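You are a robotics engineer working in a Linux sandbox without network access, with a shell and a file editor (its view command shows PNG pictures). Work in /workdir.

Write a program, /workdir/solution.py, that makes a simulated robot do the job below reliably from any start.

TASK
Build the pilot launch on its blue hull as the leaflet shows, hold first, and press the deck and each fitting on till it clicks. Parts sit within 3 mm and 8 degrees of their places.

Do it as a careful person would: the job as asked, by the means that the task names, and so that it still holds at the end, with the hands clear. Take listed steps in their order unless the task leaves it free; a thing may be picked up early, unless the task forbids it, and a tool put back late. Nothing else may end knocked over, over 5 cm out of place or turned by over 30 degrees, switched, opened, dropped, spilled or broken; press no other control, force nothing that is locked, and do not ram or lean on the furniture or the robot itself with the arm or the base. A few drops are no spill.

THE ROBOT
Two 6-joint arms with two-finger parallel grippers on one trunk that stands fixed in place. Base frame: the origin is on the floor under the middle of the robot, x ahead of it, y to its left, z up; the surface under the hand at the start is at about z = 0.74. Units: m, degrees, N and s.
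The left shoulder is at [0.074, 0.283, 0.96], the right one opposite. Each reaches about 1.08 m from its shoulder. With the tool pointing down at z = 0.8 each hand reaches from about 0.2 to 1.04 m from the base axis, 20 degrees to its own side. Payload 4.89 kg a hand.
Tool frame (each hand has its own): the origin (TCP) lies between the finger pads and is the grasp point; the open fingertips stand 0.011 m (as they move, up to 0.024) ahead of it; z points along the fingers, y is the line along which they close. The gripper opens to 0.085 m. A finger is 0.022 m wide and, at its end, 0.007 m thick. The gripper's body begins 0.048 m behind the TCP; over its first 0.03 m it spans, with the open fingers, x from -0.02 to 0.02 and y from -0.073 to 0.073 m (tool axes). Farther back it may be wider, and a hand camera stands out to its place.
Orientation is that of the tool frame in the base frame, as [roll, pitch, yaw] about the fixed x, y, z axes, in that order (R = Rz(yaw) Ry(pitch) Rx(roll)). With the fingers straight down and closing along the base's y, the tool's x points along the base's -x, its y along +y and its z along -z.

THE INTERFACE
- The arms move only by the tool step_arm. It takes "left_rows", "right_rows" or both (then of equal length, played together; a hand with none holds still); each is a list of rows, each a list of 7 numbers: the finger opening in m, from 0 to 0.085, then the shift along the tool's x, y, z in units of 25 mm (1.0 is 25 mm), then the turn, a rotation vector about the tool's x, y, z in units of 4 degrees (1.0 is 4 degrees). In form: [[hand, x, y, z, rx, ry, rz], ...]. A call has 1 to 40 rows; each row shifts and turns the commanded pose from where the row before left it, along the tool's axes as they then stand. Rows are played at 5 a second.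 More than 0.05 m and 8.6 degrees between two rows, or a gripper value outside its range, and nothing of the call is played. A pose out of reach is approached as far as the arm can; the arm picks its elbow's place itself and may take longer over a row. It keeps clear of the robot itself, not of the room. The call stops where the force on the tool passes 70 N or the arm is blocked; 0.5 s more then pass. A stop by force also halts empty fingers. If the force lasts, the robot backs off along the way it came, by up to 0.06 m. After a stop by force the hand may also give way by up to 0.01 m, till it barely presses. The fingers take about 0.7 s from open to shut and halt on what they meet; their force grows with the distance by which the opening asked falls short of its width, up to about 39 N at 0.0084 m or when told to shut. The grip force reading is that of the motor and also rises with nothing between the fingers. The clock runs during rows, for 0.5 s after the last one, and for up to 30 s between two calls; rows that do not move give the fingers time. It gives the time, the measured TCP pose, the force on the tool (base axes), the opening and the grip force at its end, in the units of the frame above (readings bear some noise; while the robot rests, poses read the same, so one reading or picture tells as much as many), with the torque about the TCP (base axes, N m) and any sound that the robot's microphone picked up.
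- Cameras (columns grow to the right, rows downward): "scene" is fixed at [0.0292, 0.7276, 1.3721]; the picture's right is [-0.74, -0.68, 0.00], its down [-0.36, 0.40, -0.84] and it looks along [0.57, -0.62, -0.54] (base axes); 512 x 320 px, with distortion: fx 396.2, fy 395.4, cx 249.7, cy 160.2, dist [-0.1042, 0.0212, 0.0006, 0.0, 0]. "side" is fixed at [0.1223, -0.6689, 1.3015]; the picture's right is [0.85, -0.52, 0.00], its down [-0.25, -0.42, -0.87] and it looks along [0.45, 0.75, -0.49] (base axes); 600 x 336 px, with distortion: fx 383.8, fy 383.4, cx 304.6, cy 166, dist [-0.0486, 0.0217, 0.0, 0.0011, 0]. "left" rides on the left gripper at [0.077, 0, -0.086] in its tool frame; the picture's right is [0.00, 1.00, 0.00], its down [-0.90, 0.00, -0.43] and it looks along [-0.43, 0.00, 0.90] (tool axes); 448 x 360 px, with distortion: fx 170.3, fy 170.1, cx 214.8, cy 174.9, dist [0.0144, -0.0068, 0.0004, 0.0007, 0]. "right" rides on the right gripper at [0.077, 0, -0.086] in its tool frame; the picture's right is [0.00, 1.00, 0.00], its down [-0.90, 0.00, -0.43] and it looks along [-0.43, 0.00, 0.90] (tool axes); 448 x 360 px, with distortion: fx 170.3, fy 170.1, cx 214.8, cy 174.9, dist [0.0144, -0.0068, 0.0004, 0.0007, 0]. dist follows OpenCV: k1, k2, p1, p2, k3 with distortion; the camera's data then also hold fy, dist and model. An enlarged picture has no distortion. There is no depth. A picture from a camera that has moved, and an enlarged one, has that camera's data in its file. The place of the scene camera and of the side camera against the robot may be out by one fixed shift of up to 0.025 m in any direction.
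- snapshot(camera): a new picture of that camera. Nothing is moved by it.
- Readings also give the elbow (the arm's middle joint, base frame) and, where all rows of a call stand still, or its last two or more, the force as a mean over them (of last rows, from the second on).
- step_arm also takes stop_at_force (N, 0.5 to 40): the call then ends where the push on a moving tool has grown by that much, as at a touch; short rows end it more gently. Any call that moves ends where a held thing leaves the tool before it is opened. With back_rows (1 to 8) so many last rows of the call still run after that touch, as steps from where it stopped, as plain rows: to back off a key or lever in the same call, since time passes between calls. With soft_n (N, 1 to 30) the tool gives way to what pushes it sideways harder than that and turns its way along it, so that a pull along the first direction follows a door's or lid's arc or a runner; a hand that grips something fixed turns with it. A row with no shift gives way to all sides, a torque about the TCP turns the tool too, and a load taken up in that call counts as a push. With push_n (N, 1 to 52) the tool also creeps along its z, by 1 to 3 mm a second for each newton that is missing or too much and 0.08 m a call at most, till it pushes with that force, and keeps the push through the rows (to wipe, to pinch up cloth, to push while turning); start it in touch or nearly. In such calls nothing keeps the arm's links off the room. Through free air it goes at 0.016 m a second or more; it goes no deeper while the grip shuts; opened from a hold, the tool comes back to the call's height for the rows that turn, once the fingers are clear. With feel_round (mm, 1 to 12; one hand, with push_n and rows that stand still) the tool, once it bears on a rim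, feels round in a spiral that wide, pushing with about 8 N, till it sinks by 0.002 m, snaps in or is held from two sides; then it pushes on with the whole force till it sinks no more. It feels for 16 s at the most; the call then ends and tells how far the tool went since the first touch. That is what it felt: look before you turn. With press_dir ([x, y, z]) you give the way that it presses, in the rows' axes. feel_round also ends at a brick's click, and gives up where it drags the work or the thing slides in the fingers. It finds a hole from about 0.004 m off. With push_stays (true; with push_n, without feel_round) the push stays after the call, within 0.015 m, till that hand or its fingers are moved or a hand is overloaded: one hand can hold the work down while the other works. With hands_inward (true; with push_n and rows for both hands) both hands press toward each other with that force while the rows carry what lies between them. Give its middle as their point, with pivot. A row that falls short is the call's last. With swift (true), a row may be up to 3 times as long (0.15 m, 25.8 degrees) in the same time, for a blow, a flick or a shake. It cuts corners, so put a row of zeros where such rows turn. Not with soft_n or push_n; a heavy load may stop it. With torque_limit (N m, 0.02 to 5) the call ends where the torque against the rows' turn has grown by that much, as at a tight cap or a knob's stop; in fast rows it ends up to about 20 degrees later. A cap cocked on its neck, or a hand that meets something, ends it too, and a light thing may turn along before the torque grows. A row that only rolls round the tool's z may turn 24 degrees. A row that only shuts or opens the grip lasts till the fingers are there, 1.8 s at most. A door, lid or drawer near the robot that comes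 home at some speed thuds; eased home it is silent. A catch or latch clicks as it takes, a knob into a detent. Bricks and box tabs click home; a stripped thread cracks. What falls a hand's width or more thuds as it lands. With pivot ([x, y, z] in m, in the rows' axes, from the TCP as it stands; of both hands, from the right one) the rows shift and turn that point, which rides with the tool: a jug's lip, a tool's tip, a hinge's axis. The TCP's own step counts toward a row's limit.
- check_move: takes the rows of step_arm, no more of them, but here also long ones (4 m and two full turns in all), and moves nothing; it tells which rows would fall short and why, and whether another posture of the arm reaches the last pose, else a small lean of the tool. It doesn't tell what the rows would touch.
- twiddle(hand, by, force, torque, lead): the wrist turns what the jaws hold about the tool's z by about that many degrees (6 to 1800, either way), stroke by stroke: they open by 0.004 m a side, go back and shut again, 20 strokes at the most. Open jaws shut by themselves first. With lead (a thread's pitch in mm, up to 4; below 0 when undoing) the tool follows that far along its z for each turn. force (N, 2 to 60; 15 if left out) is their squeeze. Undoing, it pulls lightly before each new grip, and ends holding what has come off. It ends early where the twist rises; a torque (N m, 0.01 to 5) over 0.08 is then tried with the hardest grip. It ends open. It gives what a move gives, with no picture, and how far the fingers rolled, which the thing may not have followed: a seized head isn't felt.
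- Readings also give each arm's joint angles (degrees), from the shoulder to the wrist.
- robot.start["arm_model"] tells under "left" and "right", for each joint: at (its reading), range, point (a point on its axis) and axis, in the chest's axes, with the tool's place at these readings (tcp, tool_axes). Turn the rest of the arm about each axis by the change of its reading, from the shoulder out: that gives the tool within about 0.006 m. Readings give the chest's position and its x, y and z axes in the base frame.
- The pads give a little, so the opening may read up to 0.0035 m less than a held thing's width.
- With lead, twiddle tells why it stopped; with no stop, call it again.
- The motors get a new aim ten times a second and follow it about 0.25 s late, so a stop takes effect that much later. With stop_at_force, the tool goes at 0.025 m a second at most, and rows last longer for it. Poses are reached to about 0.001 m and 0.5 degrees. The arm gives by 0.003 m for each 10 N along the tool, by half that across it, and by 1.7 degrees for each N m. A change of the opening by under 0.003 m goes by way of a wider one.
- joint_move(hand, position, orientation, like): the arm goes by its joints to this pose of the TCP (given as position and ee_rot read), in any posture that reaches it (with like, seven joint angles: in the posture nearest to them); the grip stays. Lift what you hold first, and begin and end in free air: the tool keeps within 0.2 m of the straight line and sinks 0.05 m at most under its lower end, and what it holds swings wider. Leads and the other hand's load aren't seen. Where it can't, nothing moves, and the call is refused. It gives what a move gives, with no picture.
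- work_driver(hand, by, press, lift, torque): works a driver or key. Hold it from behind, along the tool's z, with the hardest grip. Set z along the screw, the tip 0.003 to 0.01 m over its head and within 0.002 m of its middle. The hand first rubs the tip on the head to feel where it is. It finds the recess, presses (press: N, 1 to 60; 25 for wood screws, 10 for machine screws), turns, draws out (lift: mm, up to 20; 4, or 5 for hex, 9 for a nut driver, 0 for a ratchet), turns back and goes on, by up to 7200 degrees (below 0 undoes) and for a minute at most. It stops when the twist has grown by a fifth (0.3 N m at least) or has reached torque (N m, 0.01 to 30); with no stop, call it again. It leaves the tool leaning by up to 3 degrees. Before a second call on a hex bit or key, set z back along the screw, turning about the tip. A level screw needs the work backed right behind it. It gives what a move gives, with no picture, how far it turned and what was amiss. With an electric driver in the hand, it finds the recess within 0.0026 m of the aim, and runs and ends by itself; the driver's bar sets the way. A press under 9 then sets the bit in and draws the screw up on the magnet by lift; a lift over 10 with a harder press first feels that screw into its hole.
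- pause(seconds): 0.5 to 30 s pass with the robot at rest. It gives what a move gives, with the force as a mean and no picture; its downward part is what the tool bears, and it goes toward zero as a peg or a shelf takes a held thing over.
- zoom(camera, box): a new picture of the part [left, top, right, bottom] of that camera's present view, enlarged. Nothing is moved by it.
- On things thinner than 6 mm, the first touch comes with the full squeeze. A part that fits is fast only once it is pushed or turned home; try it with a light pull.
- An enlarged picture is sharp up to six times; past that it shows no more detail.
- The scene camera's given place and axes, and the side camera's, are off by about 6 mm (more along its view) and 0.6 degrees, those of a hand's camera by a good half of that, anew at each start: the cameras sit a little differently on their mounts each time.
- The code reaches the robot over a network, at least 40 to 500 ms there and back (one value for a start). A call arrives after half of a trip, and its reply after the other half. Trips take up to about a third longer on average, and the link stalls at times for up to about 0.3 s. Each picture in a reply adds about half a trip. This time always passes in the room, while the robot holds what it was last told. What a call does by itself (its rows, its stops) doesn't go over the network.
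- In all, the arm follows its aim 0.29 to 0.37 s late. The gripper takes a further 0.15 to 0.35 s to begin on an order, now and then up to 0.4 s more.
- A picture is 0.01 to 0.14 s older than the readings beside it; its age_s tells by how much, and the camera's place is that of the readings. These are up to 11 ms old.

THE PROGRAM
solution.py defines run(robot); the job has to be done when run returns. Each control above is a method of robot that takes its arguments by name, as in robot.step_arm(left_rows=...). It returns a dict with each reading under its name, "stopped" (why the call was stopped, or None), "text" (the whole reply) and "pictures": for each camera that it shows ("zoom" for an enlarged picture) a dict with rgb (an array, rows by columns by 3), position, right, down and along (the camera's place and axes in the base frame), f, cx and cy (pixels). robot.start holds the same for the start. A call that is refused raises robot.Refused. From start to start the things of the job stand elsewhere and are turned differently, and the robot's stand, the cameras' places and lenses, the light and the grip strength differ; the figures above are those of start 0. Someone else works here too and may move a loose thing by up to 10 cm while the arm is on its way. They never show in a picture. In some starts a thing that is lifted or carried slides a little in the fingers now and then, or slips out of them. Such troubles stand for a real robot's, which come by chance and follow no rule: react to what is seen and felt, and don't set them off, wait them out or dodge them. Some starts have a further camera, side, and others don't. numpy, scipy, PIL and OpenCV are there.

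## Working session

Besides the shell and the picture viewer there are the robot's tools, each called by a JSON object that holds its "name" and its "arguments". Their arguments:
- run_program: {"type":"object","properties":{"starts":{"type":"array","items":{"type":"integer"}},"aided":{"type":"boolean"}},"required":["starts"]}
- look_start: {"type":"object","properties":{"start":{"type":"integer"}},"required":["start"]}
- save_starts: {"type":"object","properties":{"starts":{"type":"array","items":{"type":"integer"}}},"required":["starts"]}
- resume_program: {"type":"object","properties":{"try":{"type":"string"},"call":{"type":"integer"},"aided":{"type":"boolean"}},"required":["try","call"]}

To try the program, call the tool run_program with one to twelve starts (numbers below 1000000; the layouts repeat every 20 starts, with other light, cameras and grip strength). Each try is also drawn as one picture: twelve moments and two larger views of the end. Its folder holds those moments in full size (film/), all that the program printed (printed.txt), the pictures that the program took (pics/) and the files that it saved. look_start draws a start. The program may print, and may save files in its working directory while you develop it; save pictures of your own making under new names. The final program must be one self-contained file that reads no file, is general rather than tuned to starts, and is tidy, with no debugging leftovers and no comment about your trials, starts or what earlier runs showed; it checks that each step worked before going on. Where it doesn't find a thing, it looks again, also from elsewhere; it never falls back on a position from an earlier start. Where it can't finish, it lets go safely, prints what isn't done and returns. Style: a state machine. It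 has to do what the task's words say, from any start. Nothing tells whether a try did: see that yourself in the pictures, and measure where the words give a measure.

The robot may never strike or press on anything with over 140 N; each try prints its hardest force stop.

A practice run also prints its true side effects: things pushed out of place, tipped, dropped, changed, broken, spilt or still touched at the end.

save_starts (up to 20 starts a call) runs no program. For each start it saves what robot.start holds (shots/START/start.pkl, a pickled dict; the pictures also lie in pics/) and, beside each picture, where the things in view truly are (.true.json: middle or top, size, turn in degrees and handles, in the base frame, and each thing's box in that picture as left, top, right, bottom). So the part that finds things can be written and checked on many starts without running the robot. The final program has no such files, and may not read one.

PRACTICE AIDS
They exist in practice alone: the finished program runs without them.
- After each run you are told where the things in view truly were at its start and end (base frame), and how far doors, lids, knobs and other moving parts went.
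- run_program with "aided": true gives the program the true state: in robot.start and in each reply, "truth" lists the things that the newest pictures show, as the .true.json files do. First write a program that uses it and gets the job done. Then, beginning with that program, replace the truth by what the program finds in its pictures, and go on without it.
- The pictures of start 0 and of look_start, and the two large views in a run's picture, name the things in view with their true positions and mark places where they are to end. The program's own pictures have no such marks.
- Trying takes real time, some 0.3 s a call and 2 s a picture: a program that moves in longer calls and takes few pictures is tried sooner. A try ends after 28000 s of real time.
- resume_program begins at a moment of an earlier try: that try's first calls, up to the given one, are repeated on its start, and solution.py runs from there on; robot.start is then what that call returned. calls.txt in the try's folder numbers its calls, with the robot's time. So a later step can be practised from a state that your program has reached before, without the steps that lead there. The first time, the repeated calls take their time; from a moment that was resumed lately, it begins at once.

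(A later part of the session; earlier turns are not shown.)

{"name": "run_program", "arguments": {"starts": [2,5,9,13]}}

```text
start 2: the program ran to its end; ended at 3668 s after 1443 calls; force stops 0; side effects: none; picture: runs/019_start2/film.png
truly, at the start (base frame, m): steering servo middle [0.683, 0.359, 0.753], turned 65.0 degrees; launch motor middle [0.456, 0.299, 0.75], turned -123.0 degrees; launch battery middle [0.878, 0.349, 0.75], turned 21.0 degrees; trim weight middle [0.771, 0.263, 0.748], turned 44.0 degrees; main deck middle [0.514, 0.09, 0.758], turned -87.0 degrees; deck bollard middle [0.607, 0.282, 0.75], turned 2.0 degrees; deck bollard middle [0.571, 0.286, 0.75], turned -69.0 degrees; deck bollard middle [0.808, 0.081, 0.75], turned 60.0 degrees; deck bollard middle [0.724, 0.296, 0.75], turned -164.0 degrees; towing post middle [0.771, -0.146, 0.753], turned 159.0 degrees; anchor winch middle [0.533, -0.192, 0.753], turned 135.0 degrees; launch cabin middle [0.482, -0.078, 0.756], turned 28.0 degrees; life raft middle [0.819, -0.327, 0.753], turned -84.0 degrees; mushroom vent middle [0.734, -0.315, 0.75], turned 72.0 degrees; smoke stack middle [0.566, -0.269, 0.757], turned 0.0 degrees; wheelhouse middle [0.448, -0.356, 0.756], turned 124.0 degrees
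truly, at the end (base frame, m): steering servo middle [0.68, 0.067, 0.79], turned 141.0 degrees; launch motor middle [0.66, 0.029, 0.786], turned -90.0 degrees; launch battery middle [0.76, 0.149, 0.75], turned -36.0 degrees; trim weight middle [0.659, -0.084, 0.784], turned 90.0 degrees; main deck middle [0.66, -0.005, 0.829], turned -90.0 degrees; deck bollard middle [0.696, 0.141, 0.82], turned -36.0 degrees; deck bollard middle [0.626, 0.142, 0.82], turned -84.0 degrees; deck bollard middle [0.624, -0.13, 0.82], turned 45.0 degrees; deck bollard middle [0.53, -0.045, 0.747], turned 84.0 degrees; towing post middle [0.66, 0.122, 0.823], turned 102.0 degrees; anchor winch middle [0.659, -0.157, 0.823], turned 90.0 degrees; launch cabin middle [0.66, -0.045, 0.837], turned -90.0 degrees; life raft middle [0.66, 0.079, 0.833], turned -91.0 degrees; mushroom vent middle [0.66, -0.014, 0.857], turned -88.0 degrees; smoke stack middle [0.66, 0.035, 0.857], turned 60.0 degrees; wheelhouse middle [0.66, -0.057, 0.863], turned -90.0 degrees
SKIP the battery wasn't found
SKIP the servo is out of reach
SKIP the bollard is out of reach
SKIP the roof wasn't found
Not done, as the roof wasn't found: radar dome, mast
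sim 3668 s, cpu 765 s

start 5: the program ran to its end; ended at 1071 s after 373 calls; force stops 0; side effects: none; picture: runs/019_start5/film.png
truly, at the start (base frame, m): steering servo middle [0.814, 0.307, 0.753], turned 79.0 degrees; launch motor middle [0.572, 0.324, 0.75], turned 118.0 degrees; launch battery middle [0.799, 0.359, 0.75], turned -4.0 degrees; trim weight middle [0.899, 0.207, 0.748], turned -79.0 degrees; main deck middle [0.612, 0.175, 0.758], turned -97.0 degrees; deck bollard middle [0.523, 0.408, 0.75], turned 121.0 degrees; deck bollard middle [0.727, 0.399, 0.75], turned 99.0 degrees; deck bollard middle [0.74, 0.504, 0.75], turned -47.0 degrees; deck bollard middle [0.884, 0.284, 0.75], turned -29.0 degrees; towing post middle [0.575, -0.103, 0.753], turned 36.0 degrees; anchor winch middle [0.806, -0.159, 0.753], turned 8.0 degrees; launch cabin middle [0.623, 0.021, 0.756], turned -7.0 degrees; life raft middle [0.794, -0.21, 0.753], turned 58.0 degrees; mushroom vent middle [0.657, -0.249, 0.75], turned -25.0 degrees; smoke stack middle [0.793, -0.26, 0.757], turned -59.0 degrees; wheelhouse middle [0.601, -0.18, 0.756], turned -163.0 degrees
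truly, at the end (base frame, m): steering servo middle [0.761, 0.172, 0.789], turned -90.0 degrees; launch motor middle [0.76, 0.128, 0.786], turned -90.0 degrees; launch battery middle [0.759, 0.066, 0.786], turned -90.0 degrees; trim weight middle [0.858, 0.1, 0.748], turned -110.0 degrees; main deck middle [0.535, 0.173, 0.752], turned -96.0 degrees; deck bollard middle [0.523, 0.408, 0.75], turned 121.0 degrees; deck bollard middle [0.727, 0.399, 0.75], turned 99.0 degrees; deck bollard middle [0.74, 0.504, 0.75], turned -47.0 degrees; deck bollard middle [0.884, 0.284, 0.75], turned -29.0 degrees; towing post middle [0.575, -0.103, 0.753], turned 36.0 degrees; anchor winch middle [0.806, -0.159, 0.753], turned 8.0 degrees; launch cabin middle [0.623, 0.021, 0.756], turned -7.0 degrees; life raft middle [0.794, -0.21, 0.753], turned 58.0 degrees; mushroom vent middle [0.657, -0.249, 0.75], turned -25.0 degrees; smoke stack middle [0.793, -0.26, 0.757], turned -59.0 degrees; wheelhouse middle [0.601, -0.18, 0.756], turned -163.0 degrees
SKIP the trim weight is out of reach
SKIP the deck is out of reach
Not done, as the deck is out of reach: bollard, bollard, bollard, bollard, winch, towing post, life raft, cabin, smoke stack, vent, wheelhouse, roof, radar dome, mast
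sim 1071 s, cpu 303 s

start 9: the program ran to its end; ended at 3181 s after 1382 calls; force stops 0; side effects: none; picture: runs/019_start9/film.png
truly, at the start (base frame, m): steering servo middle [0.482, 0.198, 0.753], turned 14.0 degrees; launch motor middle [0.536, 0.238, 0.75], turned 81.0 degrees; launch battery middle [0.71, 0.223, 0.75], turned 97.0 degrees; trim weight middle [0.857, 0.135, 0.748], turned -113.0 degrees; main deck middle [0.545, 0.065, 0.758], turned -88.0 degrees; deck bollard middle [0.531, 0.313, 0.75], turned -44.0 degrees; deck bollard middle [0.621, 0.024, 0.75], turned 69.0 degrees; deck bollard middle [0.77, 0.238, 0.75], turned 146.0 degrees; deck bollard middle [0.531, 0.353, 0.75], turned 78.0 degrees; towing post middle [0.829, -0.066, 0.753], turned 80.0 degrees; anchor winch middle [0.689, -0.322, 0.753], turned -14.0 degrees; launch cabin middle [0.514, -0.125, 0.756], turned -68.0 degrees; life raft middle [0.593, -0.11, 0.753], turned 128.0 degrees; mushroom vent middle [0.889, -0.333, 0.75], turned -104.0 degrees; smoke stack middle [0.864, 0.004, 0.757], turned 130.0 degrees; wheelhouse middle [0.574, -0.234, 0.756], turned -44.0 degrees
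truly, at the end (base frame, m): steering servo middle [0.71, 0.071, 0.789], turned -90.0 degrees; launch motor middle [0.709, 0.028, 0.786], turned -90.0 degrees; launch battery middle [0.709, -0.034, 0.786], turned -91.0 degrees; trim weight middle [0.682, -0.071, 0.788], turned 1.0 degrees; main deck middle [0.709, -0.005, 0.829], turned -90.0 degrees; deck bollard middle [0.745, 0.141, 0.82], turned -59.0 degrees; deck bollard middle [0.673, -0.13, 0.82], turned 143.0 degrees; deck bollard middle [0.716, -0.126, 0.817], turned -167.0 degrees; deck bollard middle [0.675, 0.142, 0.82], turned 36.0 degrees; towing post middle [0.71, 0.122, 0.823], turned 52.0 degrees; anchor winch middle [0.708, -0.157, 0.823], turned -90.0 degrees; launch cabin middle [0.709, -0.045, 0.837], turned -90.0 degrees; life raft middle [0.71, 0.079, 0.833], turned 89.0 degrees; mushroom vent middle [0.712, 0.006, 0.847], turned -6.0 degrees; smoke stack middle [0.71, 0.035, 0.857], turned 126.0 degrees; wheelhouse middle [0.709, -0.057, 0.863], turned -90.0 degrees
SKIP the trim weight wasn't found
SKIP the bollard is out of reach
SKIP the vent is out of reach
The pilot launch is built.
sim 3181 s, cpu 475 s

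start 13: the program ran to its end; ended at 4039 s after 1534 calls; force stops 0; side effects: pl mast on the floor; picture: runs/019_start13/film.png
truly, at the start (base frame, m): steering servo middle [0.532, 0.25, 0.753], turned 153.0 degrees; launch motor middle [0.709, 0.335, 0.75], turned 12.0 degrees; launch battery middle [0.655, 0.196, 0.75], turned 80.0 degrees; trim weight middle [0.891, 0.137, 0.748], turned -139.0 degrees; main deck middle [0.603, 0.008, 0.758], turned -76.0 degrees; deck bollard middle [0.652, 0.256, 0.75], turned 58.0 degrees; deck bollard middle [0.802, 0.178, 0.75], turned 80.0 degrees; deck bollard middle [0.71, 0.273, 0.75], turned 81.0 degrees; deck bollard middle [0.873, 0.013, 0.75], turned -93.0 degrees; towing post middle [0.628, -0.448, 0.753], turned 120.0 degrees; anchor winch middle [0.993, -0.388, 0.753], turned -122.0 degrees; launch cabin middle [0.704, -0.318, 0.756], turned 146.0 degrees; life raft middle [0.749, -0.432, 0.753], turned -128.0 degrees; mushroom vent middle [0.599, -0.305, 0.75], turned 51.0 degrees; smoke stack middle [0.979, -0.248, 0.757], turned -116.0 degrees; wheelhouse middle [0.851, -0.339, 0.756], turned -71.0 degrees
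truly, at the end (base frame, m): steering servo middle [0.76, 0.022, 0.789], turned 90.0 degrees; launch motor middle [0.76, -0.022, 0.786], turned -90.0 degrees; launch battery middle [0.76, -0.084, 0.786], turned 90.0 degrees; trim weight middle [0.76, -0.132, 0.784], turned -90.0 degrees; main deck middle [0.76, -0.055, 0.829], turned -90.0 degrees; deck bollard middle [0.724, -0.18, 0.82], turned -33.0 degrees; deck bollard middle [0.795, 0.092, 0.82], turned 109.0 degrees; deck bollard middle [0.725, 0.092, 0.82], turned 78.0 degrees; deck bollard middle [0.762, -0.187, 0.817], turned 118.0 degrees; towing post middle [0.76, 0.072, 0.823], turned 29.0 degrees; anchor winch middle [0.759, -0.207, 0.823], turned 90.0 degrees; launch cabin middle [0.76, -0.095, 0.837], turned -90.0 degrees; life raft middle [0.76, 0.029, 0.833], turned 90.0 degrees; mushroom vent middle [0.777, -0.042, 0.828], turned -77.0 degrees; smoke stack middle [0.76, -0.015, 0.857], turned -64.0 degrees; wheelhouse middle [0.76, -0.107, 0.863], turned -90.0 degrees
SKIP the battery is out of reach
SKIP the bollard is out of reach
SKIP the vent is out of reach
SKIP the radar dome wasn't found
Not done, as the mast wasn't found: mast
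sim 4038 s, cpu 578 s
```

```bash
cd /workdir; ls -la runs/019_start*/log.pkl; python3 summ.py runs/019_start* | sed -E 's/ r\([^)]*\) g\([^)]*\)//; s/ <lose_part>//; s/( <sweep>){2,}/ <sweeps>/g; s/ up\[/u[/g' | cut -c1-300
```

```text
-rw-r--r-- 1 agent agent 303470974 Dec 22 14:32 runs/019_start13/log.pkl
-rw-r--r-- 1 agent agent 291213253 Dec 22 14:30 runs/019_start2/log.pkl
-rw-r--r-- 1 agent agent  91294269 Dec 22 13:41 runs/019_start5/log.pkl
-rw-r--r-- 1 agent agent 253138580 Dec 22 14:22 runs/019_start9/log.pkl
== runs/019_start13 SKIP the battery is out of reach / SKIP the bollard is out of reach / SKIP the vent is out of reach / SKIP the radar dome wasn't found / Not done, as the mast wasn't found: mast / sim 4038 s, cpu 578 s
  #80 trim weig l L10/10 pin1.1 DROPPED trim weight [43 15 129] <sweep> <ex#96 1.00> NONE <ex#104 1.00> NONE <ex#112 1.00> NONE <ex#120 1.00> NONE <ex#129 1.00> FOUND[0.748 -0.009 0.790]u[0.00 -0.00 1.00]
  #168 battery r pin2.8 DROPPED battery [29 -0 112] <sweep> <ex#182 0.92> FOUND[0.759 -0.085 0.785]u[0.02 -0.14 -0.99] SKIP the battery is out of reach
  #190 motor l pin1.1 THUD DROPPED motor [-125 -12 124] <sweep> <ex#205 0.80> FOUND[0.738 0.131 0.750]u[-0.00 0.00 1.00]
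  #213 motor l L40/40 RELAY w24 c14.8 pin0.7 {draw_out:the held thing left the tool; the comman} <sweep> <ex#227 0.72> FOUND[0.734 0.138 0.750]u[0.00 0.00 1.00]
  #237 motor l L18/18 RELAY w23 c7.3 pin0.6 <set_down> <ex#253 1.00> FOUND[0.588 0.180 0.750]u[-0.00 -0.00 1.00]
  #261 motor l pin0.3 r(1.0,-0.2 0.74) <miss_pick>
  #290 servo l pin0.3 DROPPED servo [-79 -1 127] <sweep> <ex#304 0.53> FOUND[0.759 0.022 0.790]u[-0.00 -0.00 1.00] P t0.1 F1 [-0.5 -0.8 0.1]
  #318 deck l pin1.6 DROPPED deck [-47 -20 130] <sweep> <ex#333 0.69> FOUND[0.655 -0.039 0.771]u[0.02 0.28 0.96]
  #341 deck l L1/16 RELAY w40 c2.1 pin0.3 <set_down> <ex#356 1.00> FOUND[0.545 0.107 0.758]u[0.00 -0.00 1.00]
  #384 bollard l pin0.7 DROPPED bollard [-147 -36 123] <sweep> <ex#398 0.66> FOUND[0.726 0.092 0.822]u[0.00 0.00 1.00] P SNAP t0.3 t0.4 t0.4 t0.3 F2 [0.1 0.0 0.3]
  #416 bollard l pin0.6 DROPPED bollard [-146 33 123] <sweep> <ex#430 0.75> FOUND[0.776 0.097 0.817]u[1.00 -0.00 0.10]
  #438 bollard l L0/6 RELAY w13 c24.5 pin0.4 <set_down> <ex#454 1.00> FOUND[0.582 -0.001 0.747]u[0.99 -0.00 0.11]
  #463 bollard l L18/65 RELAY w16 c5.5 pin0.3 <set_down> <ex#478 1.00> FOUND[0.578 -0.001 0.750]u[0.00 0.00 1.00]
  #486 bollard l pin0.2 sl1.8/0.73 | t6.7 F6 [0.9 -0.3 1.2] P SNAP t0.9 F1 [0.9 0.7 0.9]
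  #521 bollard l L10/10 pin1.2 r(2.8,-4.9 0.00) <miss_pick>
  #527 bollard l L10/10 pin0.4 DROPPED bollard [87 -11 136] <sweep> <ex#542 0.76> FOUND[0.764 -0.193 0.817]u[0.99 0.00 0.11]
  #550 bollard r pin0.3 sl0.0/0.80 | t5.3 SNAP F6 [-0.2 0.7 -0.2] SKIP the bollard is out of reach
  #573 winch r L20/20 pin0.2 THUD DROPPED winch [168 18 134] <sweep> <ex#587 0.69> FOUND[0.820 -0.254 0.753]u[-0.00 -0.00 1.00]
  #595 winch r RELAY w10 c1.5 pin0.3 <set_down> <ex#609 1.00> FOUND[0.576 0.002 0.753]u[-0.00 -0.00 1.00]
  #634 towing po r pin0.5 DROPPED towing post [16 -34 143] <sweep> <ex#648 0.75> FOUND[0.666 -0.129 0.753]u[0.00 0.00 -1.00]
  #656 towing po l L25/65 RELAY w20 c27.4 pin0.5 <set_down> <ex#673 1.00> FOUND[0.579 -0.007 0.750]u[1.00 0.00 -0.01]
  #682 towing po l L25/65 RELAY w20 c6.1 pin0.2 <set_down> <ex#697 1.00> FOUND[0.576 0.000 0.753]u[0.00 0.00 1.00]
  #730 life raft r pin0.6 THUD DROPPED life raft [-84 -2 139] <sweep> <ex#746 0.73> FOUND[0.627 -0.030 0.756]u[0.00 1.00 0.00]
  #755 life raft l L25/65 RELAY w18 c5.2 pin0.3 <set_down> <ex#771 1.00> FOUND[0.577 0.002 0.753]u[0.00 0.00 1.00]
  #802 cabin r pin0.8 DROPPED cabin [81 -12 143] <sweep> <ex#817 0.78> FOUND[0.593 -0.272 0.756]u[0.00 0.00 -1.00] <ex#825 1.00> <ex#825 1.00> <ex#825 1.00> <ex#825 1.00> <sweep> <ex#830 0.75> FOUND[0.528 -0.318 0.748]u[0.98 -0.00 0.19]
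  #838 cabin r L25/65 RELAY w54 c24.9 pin0.3 <set_down> <ex#853 1.00> FOUND[0.571 0.010 0.784]u[-1.00 -0.01 0.00]
  #862 cabin l L25/65 RELAY w54 c5.7 pin0.6 <set_down> <ex#878 1.00> FOUND[0.588 0.022 0.756]u[-0.00 -0.00 1.00]
  #909 smoke sta r L10/10 pin2.5 DROPPED smoke stack [-6 33 158] <sweep> <ex#923 0.59> FOUND[0.841 -0.080 0.758]u[0.93 -0.00 -0.36]
  #931 smoke sta r L0/21 RELAY w26 c28.4 pin0.3 r(4.2,-3.8 0.00) <miss_pick>
  #937 smoke sta r L17/12 RELAY w26 c28.2 pin0.2 <set_down> <ex#951 1.00> FOUND[0.575 -0.002 0.754]u[1.00 0.00 0.00]
  #959 smoke sta l L18/65 RELAY w26 c6.4 pin0.7 <set_down> <ex#975 1.00> FOUND[0.574 -0.002 0.757]u[-0.00 -0.00 1.00]
  #1007 vent r L18/61 RELAY w18 c5.6 pin0.3 <set_down> <ex#1022 1.00> FOUND[0.577 0.003 0.750]u[0.00 0.00 1.00]
  #1031 vent r L10/10 pin0.2 DROPPED vent [9 0 158] <sweep> <ex#1046 0.58> FOUND[0.777 -0.042 0.828]u[0.99 -0.00 0.16] SKIP the vent is out of reach
  #1054 wheelhous r pin0.6 DROPPED wheelhouse [51 -1 161] <sweep> <ex#1068 1.00> FOUND[0.760 -0.107 0.864]u[0.00 -0.00 1.00] P SNAP t0.6 t0.6 t0.6 t0.6 F1 [-1.2 -0.1 0.6]
  #1086 roof r pin1.5 DROPPED roof [65 -51 181] <sweep> <ex#1100 0.36> NONE <ex#1108 1.00> NONE <ex#1116 1.00> NONE <ex#1124 1.00> NONE <ex#1132 1.00> NONE <sweep> <ex#1145 0.64> FOUND[0.506 -0.096 0.748]u[-0.00 0.00 -1.00]
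  #1153 roof l L25/65 RELAY w61 c25.6 pin0.4 <set_down> <ex#1169 1.00> FOUND[0.575 -0.003 0.764]u[-0.00 1.00 0.00]
  #1178 roof l L25/65 RELAY w61 c7.1 pin1.4 <set_down> <ex#1194 1.00> NONE <sweep> <ex#1207 0.53> FOUND[0.574 -0.001 0.748]u[0.00 0.00 1.00]
  #1240 radar dom r pin0.4 THUD DROPPED radar dome [65 0 193] <sweep> <ex#1254 1.00> NONE <ex#1262 1.00> NONE <ex#1270 1.00> NONE <ex#1278 1.00> NONE <ex#1287 1.00> NONE <sweeps> <ex#1307 0.34> NONE <ex#1315 0.34> NONE <ex#1323 0.33> NONE <ex#1331 1.00> NONE <sweeps> <ex#1361 0.35> NONE <sweeps> <ex
  #1397 mast r pinGONE <sweep> <ex#1405 0.69> FOUND[0.632 -0.146 0.746]u[0.99 -0.00 -0.12]
  #1413 mast l L25/65 RELAY w15 c9.2 pin0.6 <sweep> <ex#1430 1.00> NONE <sweep> THUD <sweep> <ex#1450 1.00> NONE <ex#1459 1.00> NONE <ex#1468 1.00> NONE <ex#1477 1.00> NONE <ex#1486 1.00> NONE <sweeps>
== runs/019_start2 SKIP the battery wasn't found / SKIP the servo is out of reach / SKIP the bollard is out of reach / SKIP the roof wasn't found / Not done, as the roof wasn't found: radar dome, mast / sim 3668 s, cpu 765 s
  #80 trim weig l pin1.0 DROPPED trim weight [-23 32 124] <sweep> <ex#95 0.82> FOUND[0.753 0.029 0.748]u[0.00 -0.00 1.00]
  #103 trim weig l L10/10 pin0.3 sl2.5/0.78 | t2.3 F3 [-0.7 -0.2 0.6] P t0.3 F1 [-0.7 1.1 0.3]
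  #130 battery l pin2.7 THUD {carry_over:the held thing left the tool; the comman} DROPPED battery [-63 54 125] <sweep> <ex#144 0.85> NONE <ex#152 0.54> NONE <ex#160 1.00> NONE <ex#169 1.00> NONE <ex#178 1.00> NONE <ex#187 1.00> NONE <sweep> <ex#201 0.57> NONE <ex#209 1.00> NONE <ex#218 1.00> NONE <
  #281 motor l pin1.3 {carry_over:the held thing left the tool; the comman} DROPPED motor [-222 -150 66] <sweep> <ex#296 0.80> FOUND[0.456 0.293 0.750]u[0.00 0.00 1.00]
  #332 servo l pin1.0 DROPPED servo [-76 2 127] <sweep> <ex#346 0.85> FOUND[0.679 0.067 0.789]u[0.00 0.00 -1.00] SKIP the servo is out of reach
  #354 deck l pin1.3 DROPPED deck [-74 -56 127] <sweep> <ex#368 0.42> FOUND[0.556 0.065 0.770]u[0.00 0.30 0.95]
  #376 deck l L0/18 RELAY w40 c2.0 pin0.2 <set_down> <ex#390 1.00> FOUND[0.448 0.061 0.758]u[-0.00 0.00 1.00]
  #438 bollard l pin0.2 DROPPED bollard [-149 -36 122] <sweep> <ex#452 0.79> FOUND[0.552 0.239 0.746]u[0.99 -0.00 0.11]
  #460 bollard l L18/65 RELAY w16 c6.5 pin0.2 <set_down> <ex#474 1.00> FOUND[0.478 0.065 0.750]u[0.00 0.00 1.00]
  #505 bollard l pin0.7 DROPPED bollard [-167 22 123] <sweep> <ex#519 0.57> FOUND[0.583 0.157 0.746]u[1.00 -0.00 0.07]
  #527 bollard l L18/65 RELAY w16 c10.3 pin0.3 <set_down> <ex#543 1.00> FOUND[0.523 0.127 0.750]u[0.00 0.00 1.00]
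  #576 bollard l pin1.0 DROPPED bollard [124 -33 128] <sweep> <ex#591 0.70> FOUND[0.655 -0.097 0.831]u[0.00 0.00 1.00]
  #620 bollard r pin0.2 DROPPED bollard [64 -30 135] <sweep> <ex#634 0.66> FOUND[0.529 -0.048 0.747]u[1.00 -0.00 0.08] SKIP the bollard is out of reach
  #642 winch r pin0.8 THUD DROPPED winch [154 -6 134] <sweep> <ex#656 0.70> FOUND[0.575 -0.181 0.749]u[-1.00 -0.02 -0.09]
  #664 winch l L25/65 RELAY w30 c9.9 pin0.7 <set_down> <ex#679 1.00> FOUND[0.508 0.052 0.753]u[-0.00 0.00 1.00]
  #714 towing po r pin1.4 DROPPED towing post [-126 -2 131] <sweep> <ex#729 0.53> FOUND[0.681 0.070 0.832]u[0.00 0.00 1.00]
  #737 towing po l RELAY w20 c2.5 pin0.2 <set_down> <ex#751 1.00> FOUND[0.478 0.034 0.753]u[0.00 0.00 1.00]
  #784 life raft r pin0.8 DROPPED life raft [46 48 137] <sweep> <ex#799 0.65> FOUND[0.813 -0.145 0.753]u[0.00 0.00 1.00]
  #832 cabin r pin1.9 DROPPED cabin [39 -1 133] <sweep> <ex#846 0.53> FOUND[0.660 -0.045 0.837]u[0.00 0.00 1.00] P SNAP t0.8 t0.8 t0.8 t0.8 F2 [0.4 0.9 0.8]
  #864 smoke sta r pin1.0 DROPPED smoke stack [65 -34 160] <sweep> <ex#878 0.43> FOUND[0.576 -0.097 0.761]u[0.41 0.00 0.91]
  #886 smoke sta l L10/14 RELAY w26 c3.8 pin0.8 <set_down> <ex#903 1.00> FOUND[0.495 0.035 0.757]u[-0.00 0.00 1.00]
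  #932 vent r L10/10 pin0.7 THUD DROPPED vent [139 32 148] <sweep> <ex#947 0.83> FOUND[0.752 -0.227 0.747]u[0.98 -0.00 0.18]
  #955 vent r L10/65 RELAY w18 c6.6 pin0.5 <set_down> <ex#970 1.00> FOUND[0.507 0.035 0.750]u[0.00 0.00 1.00]
  #1004 wheelhous r pin0.3 THUD DROPPED wheelhouse [79 -19 164] <sweep> <ex#1019 1.00> NONE <ex#1027 1.00> NONE <ex#1035 1.00> NONE <ex#1043 1.00> NONE <sweep> <ex#1056 0.40> FOUND[0.412 -0.220 0.756]u[0.00 0.00 -1.00]
  #1064 wheelhous l L25/65 RELAY w46 c25.2 pin0.4 <set_down> <ex#1081 1.00> FOUND[0.493 0.044 0.765]u[1.00 0.00 0.01]
  #1089 wheelhous l L25/65 RELAY w46 c4.9 pinGONE <sweep> <ex#1096 0.53> FOUND[0.492 0.045 0.765]u[1.00 -0.00 0.01]
  #1104 wheelhous l L25/65 RELAY w46 c4.9 pinGONE <sweep> <ex#1111 0.52> FOUND[0.493 0.045 0.765]u[1.00 0.00 0.01]
  #1119 wheelhous l L25/65 RELAY w46 c4.9 pin0.5 <set_down> <ex#1133 1.00> FOUND[0.500 0.060 0.756]u[-0.00 -0.00 1.00]
  #1167 roof r pin1.0 r(-0.4,-0.3 0.72) <miss_pick>
  #1173 roof r pin0.4 DROPPED roof [132 -5 179] <sweep> <ex#1187 0.88> FOUND[0.610 -0.224 0.748]u[-0.00 -0.00 1.00]
  #1195 roof l RELAY w61 c2.9 pin1.5 <set_down> <ex#1210 1.00> NONE <sweep> <ex#1223 0.52> NONE <ex#1231 0.51> NONE <ex#1239 0.51> NONE <ex#1247 1.00> NONE <sweep> <ex#1262 0.65> NONE <ex#1270 0.42> NONE <ex#1279 0.38> NONE <sweep> <ex#1294 0.43> NONE <ex#1302 0.41> NONE <ex#1310 1.00> NONE <ex#1319
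== runs/019_start5 SKIP the trim weight is out of reach / SKIP the deck is out of reach / Not done, as the deck is out of reach: bollard, bollard, bollard, bollard, winch, towing post, life raft, cabin, smoke stack, vent, wheelhouse, roof, radar dome, mast / sim 1071 s, cpu 303 s
  #80 trim weig l pin0.6 DROPPED trim weight [9 53 123] <sweep> <ex#95 0.73> FOUND[0.858 0.100 0.747]u[-1.00 -0.04 0.01] SKIP the trim weight is out of reach found 19, least like 0.61
  #103 battery l pin1.1 DROPPED battery [30 -4 101] <sweep> <ex#117 0.86> FOUND[0.765 0.124 0.791]u[-0.00 -0.00 1.00]
  #146 motor l pin1.0 DROPPED motor [-29 -0 118] <sweep> <ex#160 0.34> NONE <ex#168 1.00> FOUND[0.753 0.137 0.792]u[0.00 -0.00 1.00]
  #176 motor l RELAY w44 c2.5 pin0.5 <set_down> <ex#190 1.00> FOUND[0.628 -0.071 0.750]u[0.00 -0.00 1.00]
  #226 servo l pin0.9 DROPPED servo [-77 -1 124] <sweep> <ex#240 0.53> FOUND[0.760 0.173 0.789]u[-0.00 0.00 1.00] P t-0.1 F2 [0.5 -1.1 -0.1]
  #254 deck l pin1.3 DROPPED deck [-70 -52 130] <sweep> <ex#268 0.64> NONE <ex#276 1.00> NONE <ex#284 1.00> NONE <ex#292 1.00> NONE <ex#300 1.00> NONE <sweep> <ex#314 0.66> NONE <ex#322 1.00> NONE <sweep> <ex#336 1.00> NONE <sweep> <ex#350 0.57> NONE <ex#359 0.57> FOUND[0.534 0.174 0.747]u[-0.18 0.0
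== runs/019_start9 SKIP the trim weight wasn't found / SKIP the bollard is out of reach / SKIP the vent is out of reach / The pilot launch is built. / sim 3181 s, cpu 475 s
  #80 trim weig l pin1.3 DROPPED trim weight [66 10 122] <sweep> <ex#96 0.35> NONE <ex#104 1.00> NONE <ex#112 1.00> NONE <ex#120 1.00> NONE <ex#128 1.00> NONE <ex#136 1.00> NONE <sweeps> <ex#156 1.00> NONE <sweeps> <ex#192 0.62> NONE <ex#200 0.48> NONE <sweep> SKIP the trim weight wasn't found found
  #213 battery l pin3.3 DROPPED battery [-43 -1 127] <sweep> <ex#227 0.82> FOUND[0.706 0.004 0.791]u[-0.00 0.00 1.00]
  #235 battery l pin0.2 r(-2.2,-0.2 0.75) <miss_pick>
  #241 battery r L20/20 pin0.5 r(0.0,0.3 0.64) <miss_pick> <ex#248 1.00> FOUND[0.706 0.004 0.791]u[-0.00 -0.00 1.00]
  #257 battery l pin0.2 r(-2.2,-0.0 0.77) <miss_pick>
  #292 motor l pin1.1 r(1.2,0.1 0.68) <miss_pick>
  #298 motor l L20/20 pin0.4 DROPPED motor [-20 1 108] <sweep> <ex#312 1.00> FOUND[0.709 0.029 0.786]u[-0.00 0.00 1.00] P t-0.2 F1 [-0.9 -0.6 -0.2]
  #329 servo l pin0.3 DROPPED servo [-80 -4 128] <sweep> <ex#343 0.58> FOUND[0.664 0.100 0.826]u[-0.29 0.00 0.96]
  #351 servo l L0/17 RELAY w14 c1.1 pin0.2 <set_down> <ex#365 1.00> FOUND[0.587 0.244 0.753]u[0.00 -0.00 1.00]
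  #406 deck l pin1.5 DROPPED deck [-40 0 132] <sweep> <ex#420 0.56> FOUND[0.678 0.009 0.831]u[0.00 0.00 1.00]
  #428 deck l pin0.7 sl0.0/0.80 | t9.6 F2 [-0.4 -0.4 9.6] <back_off> <set_aside> <set_down> <ex#449 1.00> FOUND[0.495 0.095 0.758]u[0.00 -0.00 1.00]
  #457 deck l pin0.4 r(-2.6,-2.7 0.15) <miss_pick>
  #489 bollard l pin0.7 DROPPED bollard [-148 -38 126] <sweep> <ex#503 0.65> FOUND[0.667 0.155 0.820]u[0.00 0.00 1.00]
  #532 bollard l pin1.1 DROPPED bollard [-149 34 123] <sweep> <ex#546 0.56> FOUND[0.744 0.143 0.821]u[0.00 0.00 1.00] P SNAP t0.6 t0.4 t0.4 t0.4 F2 [0.0 -0.2 0.4]
  #563 bollard l pin1.1 DROPPED bollard [-128 32 136] <sweep> <ex#577 0.74> FOUND[0.772 0.197 0.750]u[0.00 0.00 -1.00]
  #585 bollard l L25/65 RELAY w13 c27.9 pin0.2 {carry_over:the held thing left the tool; the comman} <sweep> <ex#600 0.81> FOUND[0.614 0.170 0.747]u[0.99 0.00 0.11]
  #608 bollard l L18/65 RELAY w16 c5.7 pin0.0 <set_down> <ex#624 1.00> FOUND[0.527 0.005 0.750]u[0.00 0.00 1.00]
  #649 bollard r pin0.1 DROPPED bollard [127 34 127] <sweep> <ex#663 0.54> FOUND[0.710 -0.123 0.817]u[1.00 0.00 0.09] SKIP the bollard is out of reach
  #671 winch r pin2.1 DROPPED winch [152 3 132] <sweep> <ex#685 0.55> FOUND[0.712 -0.171 0.825]u[0.35 0.01 0.94]
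  #693 winch r L0/21 RELAY w30 c1.4 pin0.2 <set_down> <ex#707 1.00> FOUND[0.526 0.005 0.753]u[-0.00 -0.00 1.00]
  #716 winch r pin0.3 sl1.5/0.68 | t4.9 SNAP F2 [-1.1 -0.2 0.5]
  #739 towing po r pin0.9 DROPPED towing post [-130 1 133] <sweep> <ex#754 0.57> FOUND[0.737 0.119 0.820]u[1.00 -0.00 -0.01]
  #762 towing po l L1/0 RELAY w26 c24.1 pin0.5 <set_down> <ex#777 1.00> FOUND[0.529 0.008 0.750]u[1.00 0.00 -0.00]
  #785 towing po l L25/65 RELAY w20 c6.1 pin0.5 <set_down> <ex#801 1.00> FOUND[0.527 0.005 0.753]u[0.00 0.00 1.00]
  #831 life raft l L10/10 pin0.3 THUD DROPPED life raft [-88 -2 156] <sweep> <ex#845 0.70> FOUND[0.597 0.082 0.748]u[-0.99 0.01 0.11]
  #853 life raft r L6/1 RELAY w26 c23.6 pin0.2 <set_down> <ex#869 1.00> FOUND[0.523 0.008 0.748]u[-0.99 0.01 0.12]
  #878 life raft r L18/65 RELAY w32 c5.0 pin0.6 r(-0.1,-0.2 0.88) <miss_pick>
  #885 life raft r L18/65 RELAY w32 c6.4 pin0.2 <set_down> <ex#901 1.00> FOUND[0.527 0.006 0.753]u[0.00 -0.00 1.00]
  #934 cabin r pin1.3 DROPPED cabin [39 -2 133] <sweep> <ex#949 0.62> FOUND[0.709 -0.039 0.840]u[0.00 -0.00 1.00]
  #980 smoke sta l L10/10 pin2.6 DROPPED smoke stack [-42 -3 156] <sweep> <ex#995 0.45> FOUND[0.710 0.035 0.858]u[0.00 -0.00 1.00] P SNAP t0.5 t0.5 t0.5 t0.5 F2 [-0.3 0.7 0.5]
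  #1013 vent r pin0.9 DROPPED vent [11 -6 159] <sweep> <ex#1028 0.40> FOUND[0.712 0.006 0.846]u[0.54 0.00 -0.84]
  #1037 vent l L18/65 RELAY w18 c36.1 pin0.3 r(0.1,0.1 0.88) <miss_pick>
  #1045 vent l L18/65 RELAY w18 c40.1 pin0.2 SKIP the vent is out of reach
  #1047 wheelhous r pin2.7 DROPPED wheelhouse [53 -1 159] <sweep> <ex#1062 0.34> FOUND[0.684 -0.109 0.845]u[-1.00 -0.02 -0.06]
  #1070 wheelhous r L25/65 RELAY w46 c5.9 pin0.6 <set_down> <ex#1085 1.00> FOUND[0.519 0.016 0.756]u[0.00 -0.00 1.00]
  #1115 roof r pin1.3 DROPPED roof [51 -1 181] <sweep> <ex#1130 0.72> FOUND[0.709 -0.059 0.882]u[0.00 0.00 1.00] P SNAP t0.7 t0.7 t0.7 t0.7 F1 [0.2 -0.2 0.7]
  #1148 radar dom r pin0.2 DROPPED radar dome [77 15 196] <sweep> <ex#1162 0.75> FOUND[0.842 -0.185 0.751]u[1.00 -0.00 -0.00]
  #1172 radar dom r L10/5 RELAY w18 c23.0 pin0.7 <set_down> <ex#1188 1.00> FOUND[0.519 0.001 0.751]u[1.00 0.00 -0.01]
  #1197 radar dom l L25/65 RELAY w22 c7.9 pin0.4 <set_down> <ex#1213 1.00> FOUND[0.527 0.002 0.749]u[0.00 0.00 1.00]
  #1221 radar dom r pin0.6 sl0.0/0.73 | t7.7 F1 [1.2 -1.0 7.7] <back_off> <set_aside> <set_down> <ex#1244 1.00> FOUND[0.528 0.005 0.749]u[0.00 0.00 1.00]
  #1277 mast r pin1.4 THUD DROPPED mast [38 0 205] <sweep> <ex#1291 0.79> FOUND[0.840 -0.004 0.745]u[0.99 0.00 -0.12]
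  #1299 mast r L10/3 RELAY w15 c23.2 pin0.4 <set_down> <ex#1314 1.00> FOUND[0.522 0.002 0.745]u[0.99 -0.00 -0.11]
  #1323 mast l L25/65 RELAY w15 c10.0 pin0.3 {reach_down:the force on the tool changed by as much} <miss_pick>
  #1328 mast l L18/65 RELAY w15 c11.8 pin0.1 <set_down> <ex#1343 1.00> FOUND[0.522 -0.003 0.768]u[0.00 0.00 1.00]
```

```bash
cd /workdir; ls; wc -l src/*.py; cat mk.sh; ls runs | tail -20
```

```text
base.py
body.py
cal.pkl
cal.py
cal2.pkl
dev
e1.py
ed.py
ends.pkl
extra.pkl
fit1.py
fit2.py
fit3.py
fit4.py
fit5.py
fit6.py
fit7.py
geofit.py
hull0.pkl
hull1.pkl
leaf.pkl
leaf.py
lib.py
mk.sh
mont.py
mounts0.pkl
ortho.py
pics
plantest.py
pops.py
pops2.py
rec.py
rect.py
runs
shots
solution.py
src
src_015
start0
summ.py
t1.py
t10.py
t11.py
t12.py
t13.py
t14.py
t15.py
t16.py
t17.py
t18.py
t19.py
t2.py
t20.py
t21.py
t22.py
t23.py
t24.py
t25.py
t26.py
t27.py
t28.py
t29.py
t3.py
t30.py
t4.py
t5.py
t6.py
t7.py
t8.py
t9.py
tb.py
tones.pkl
tones.py
   86 src/a_head.py
  116 src/b_shape.py
  118 src/c_parts.py
  115 src/d_view.py
  193 src/e_arm.py
   80 src/f_hull.py
   82 src/g_tone.py
  101 src/h_room.py
  231 src/i_find.py
  156 src/j_fit.py
  202 src/k_plan.py
  480 src/z_main.py
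 1960 total
#!/bin/sh
cd /workdir
if [ "$1" = final ]; then cat src/*.py > solution.py; else cat src/*.py dev/log.py > solution.py; fi
python3 -c "import ast;ast.parse(open('solution.py').read())" && wc -l solution.py
016_start4
016_start8
017_start3
017_start8
018_start21
018_start22
018_start23
018_start24
018_start25
018_start26
018_start27
018_start28
018_start29
018_start30
018_start31
018_start32
019_start13
019_start2
019_start5
019_start9
```

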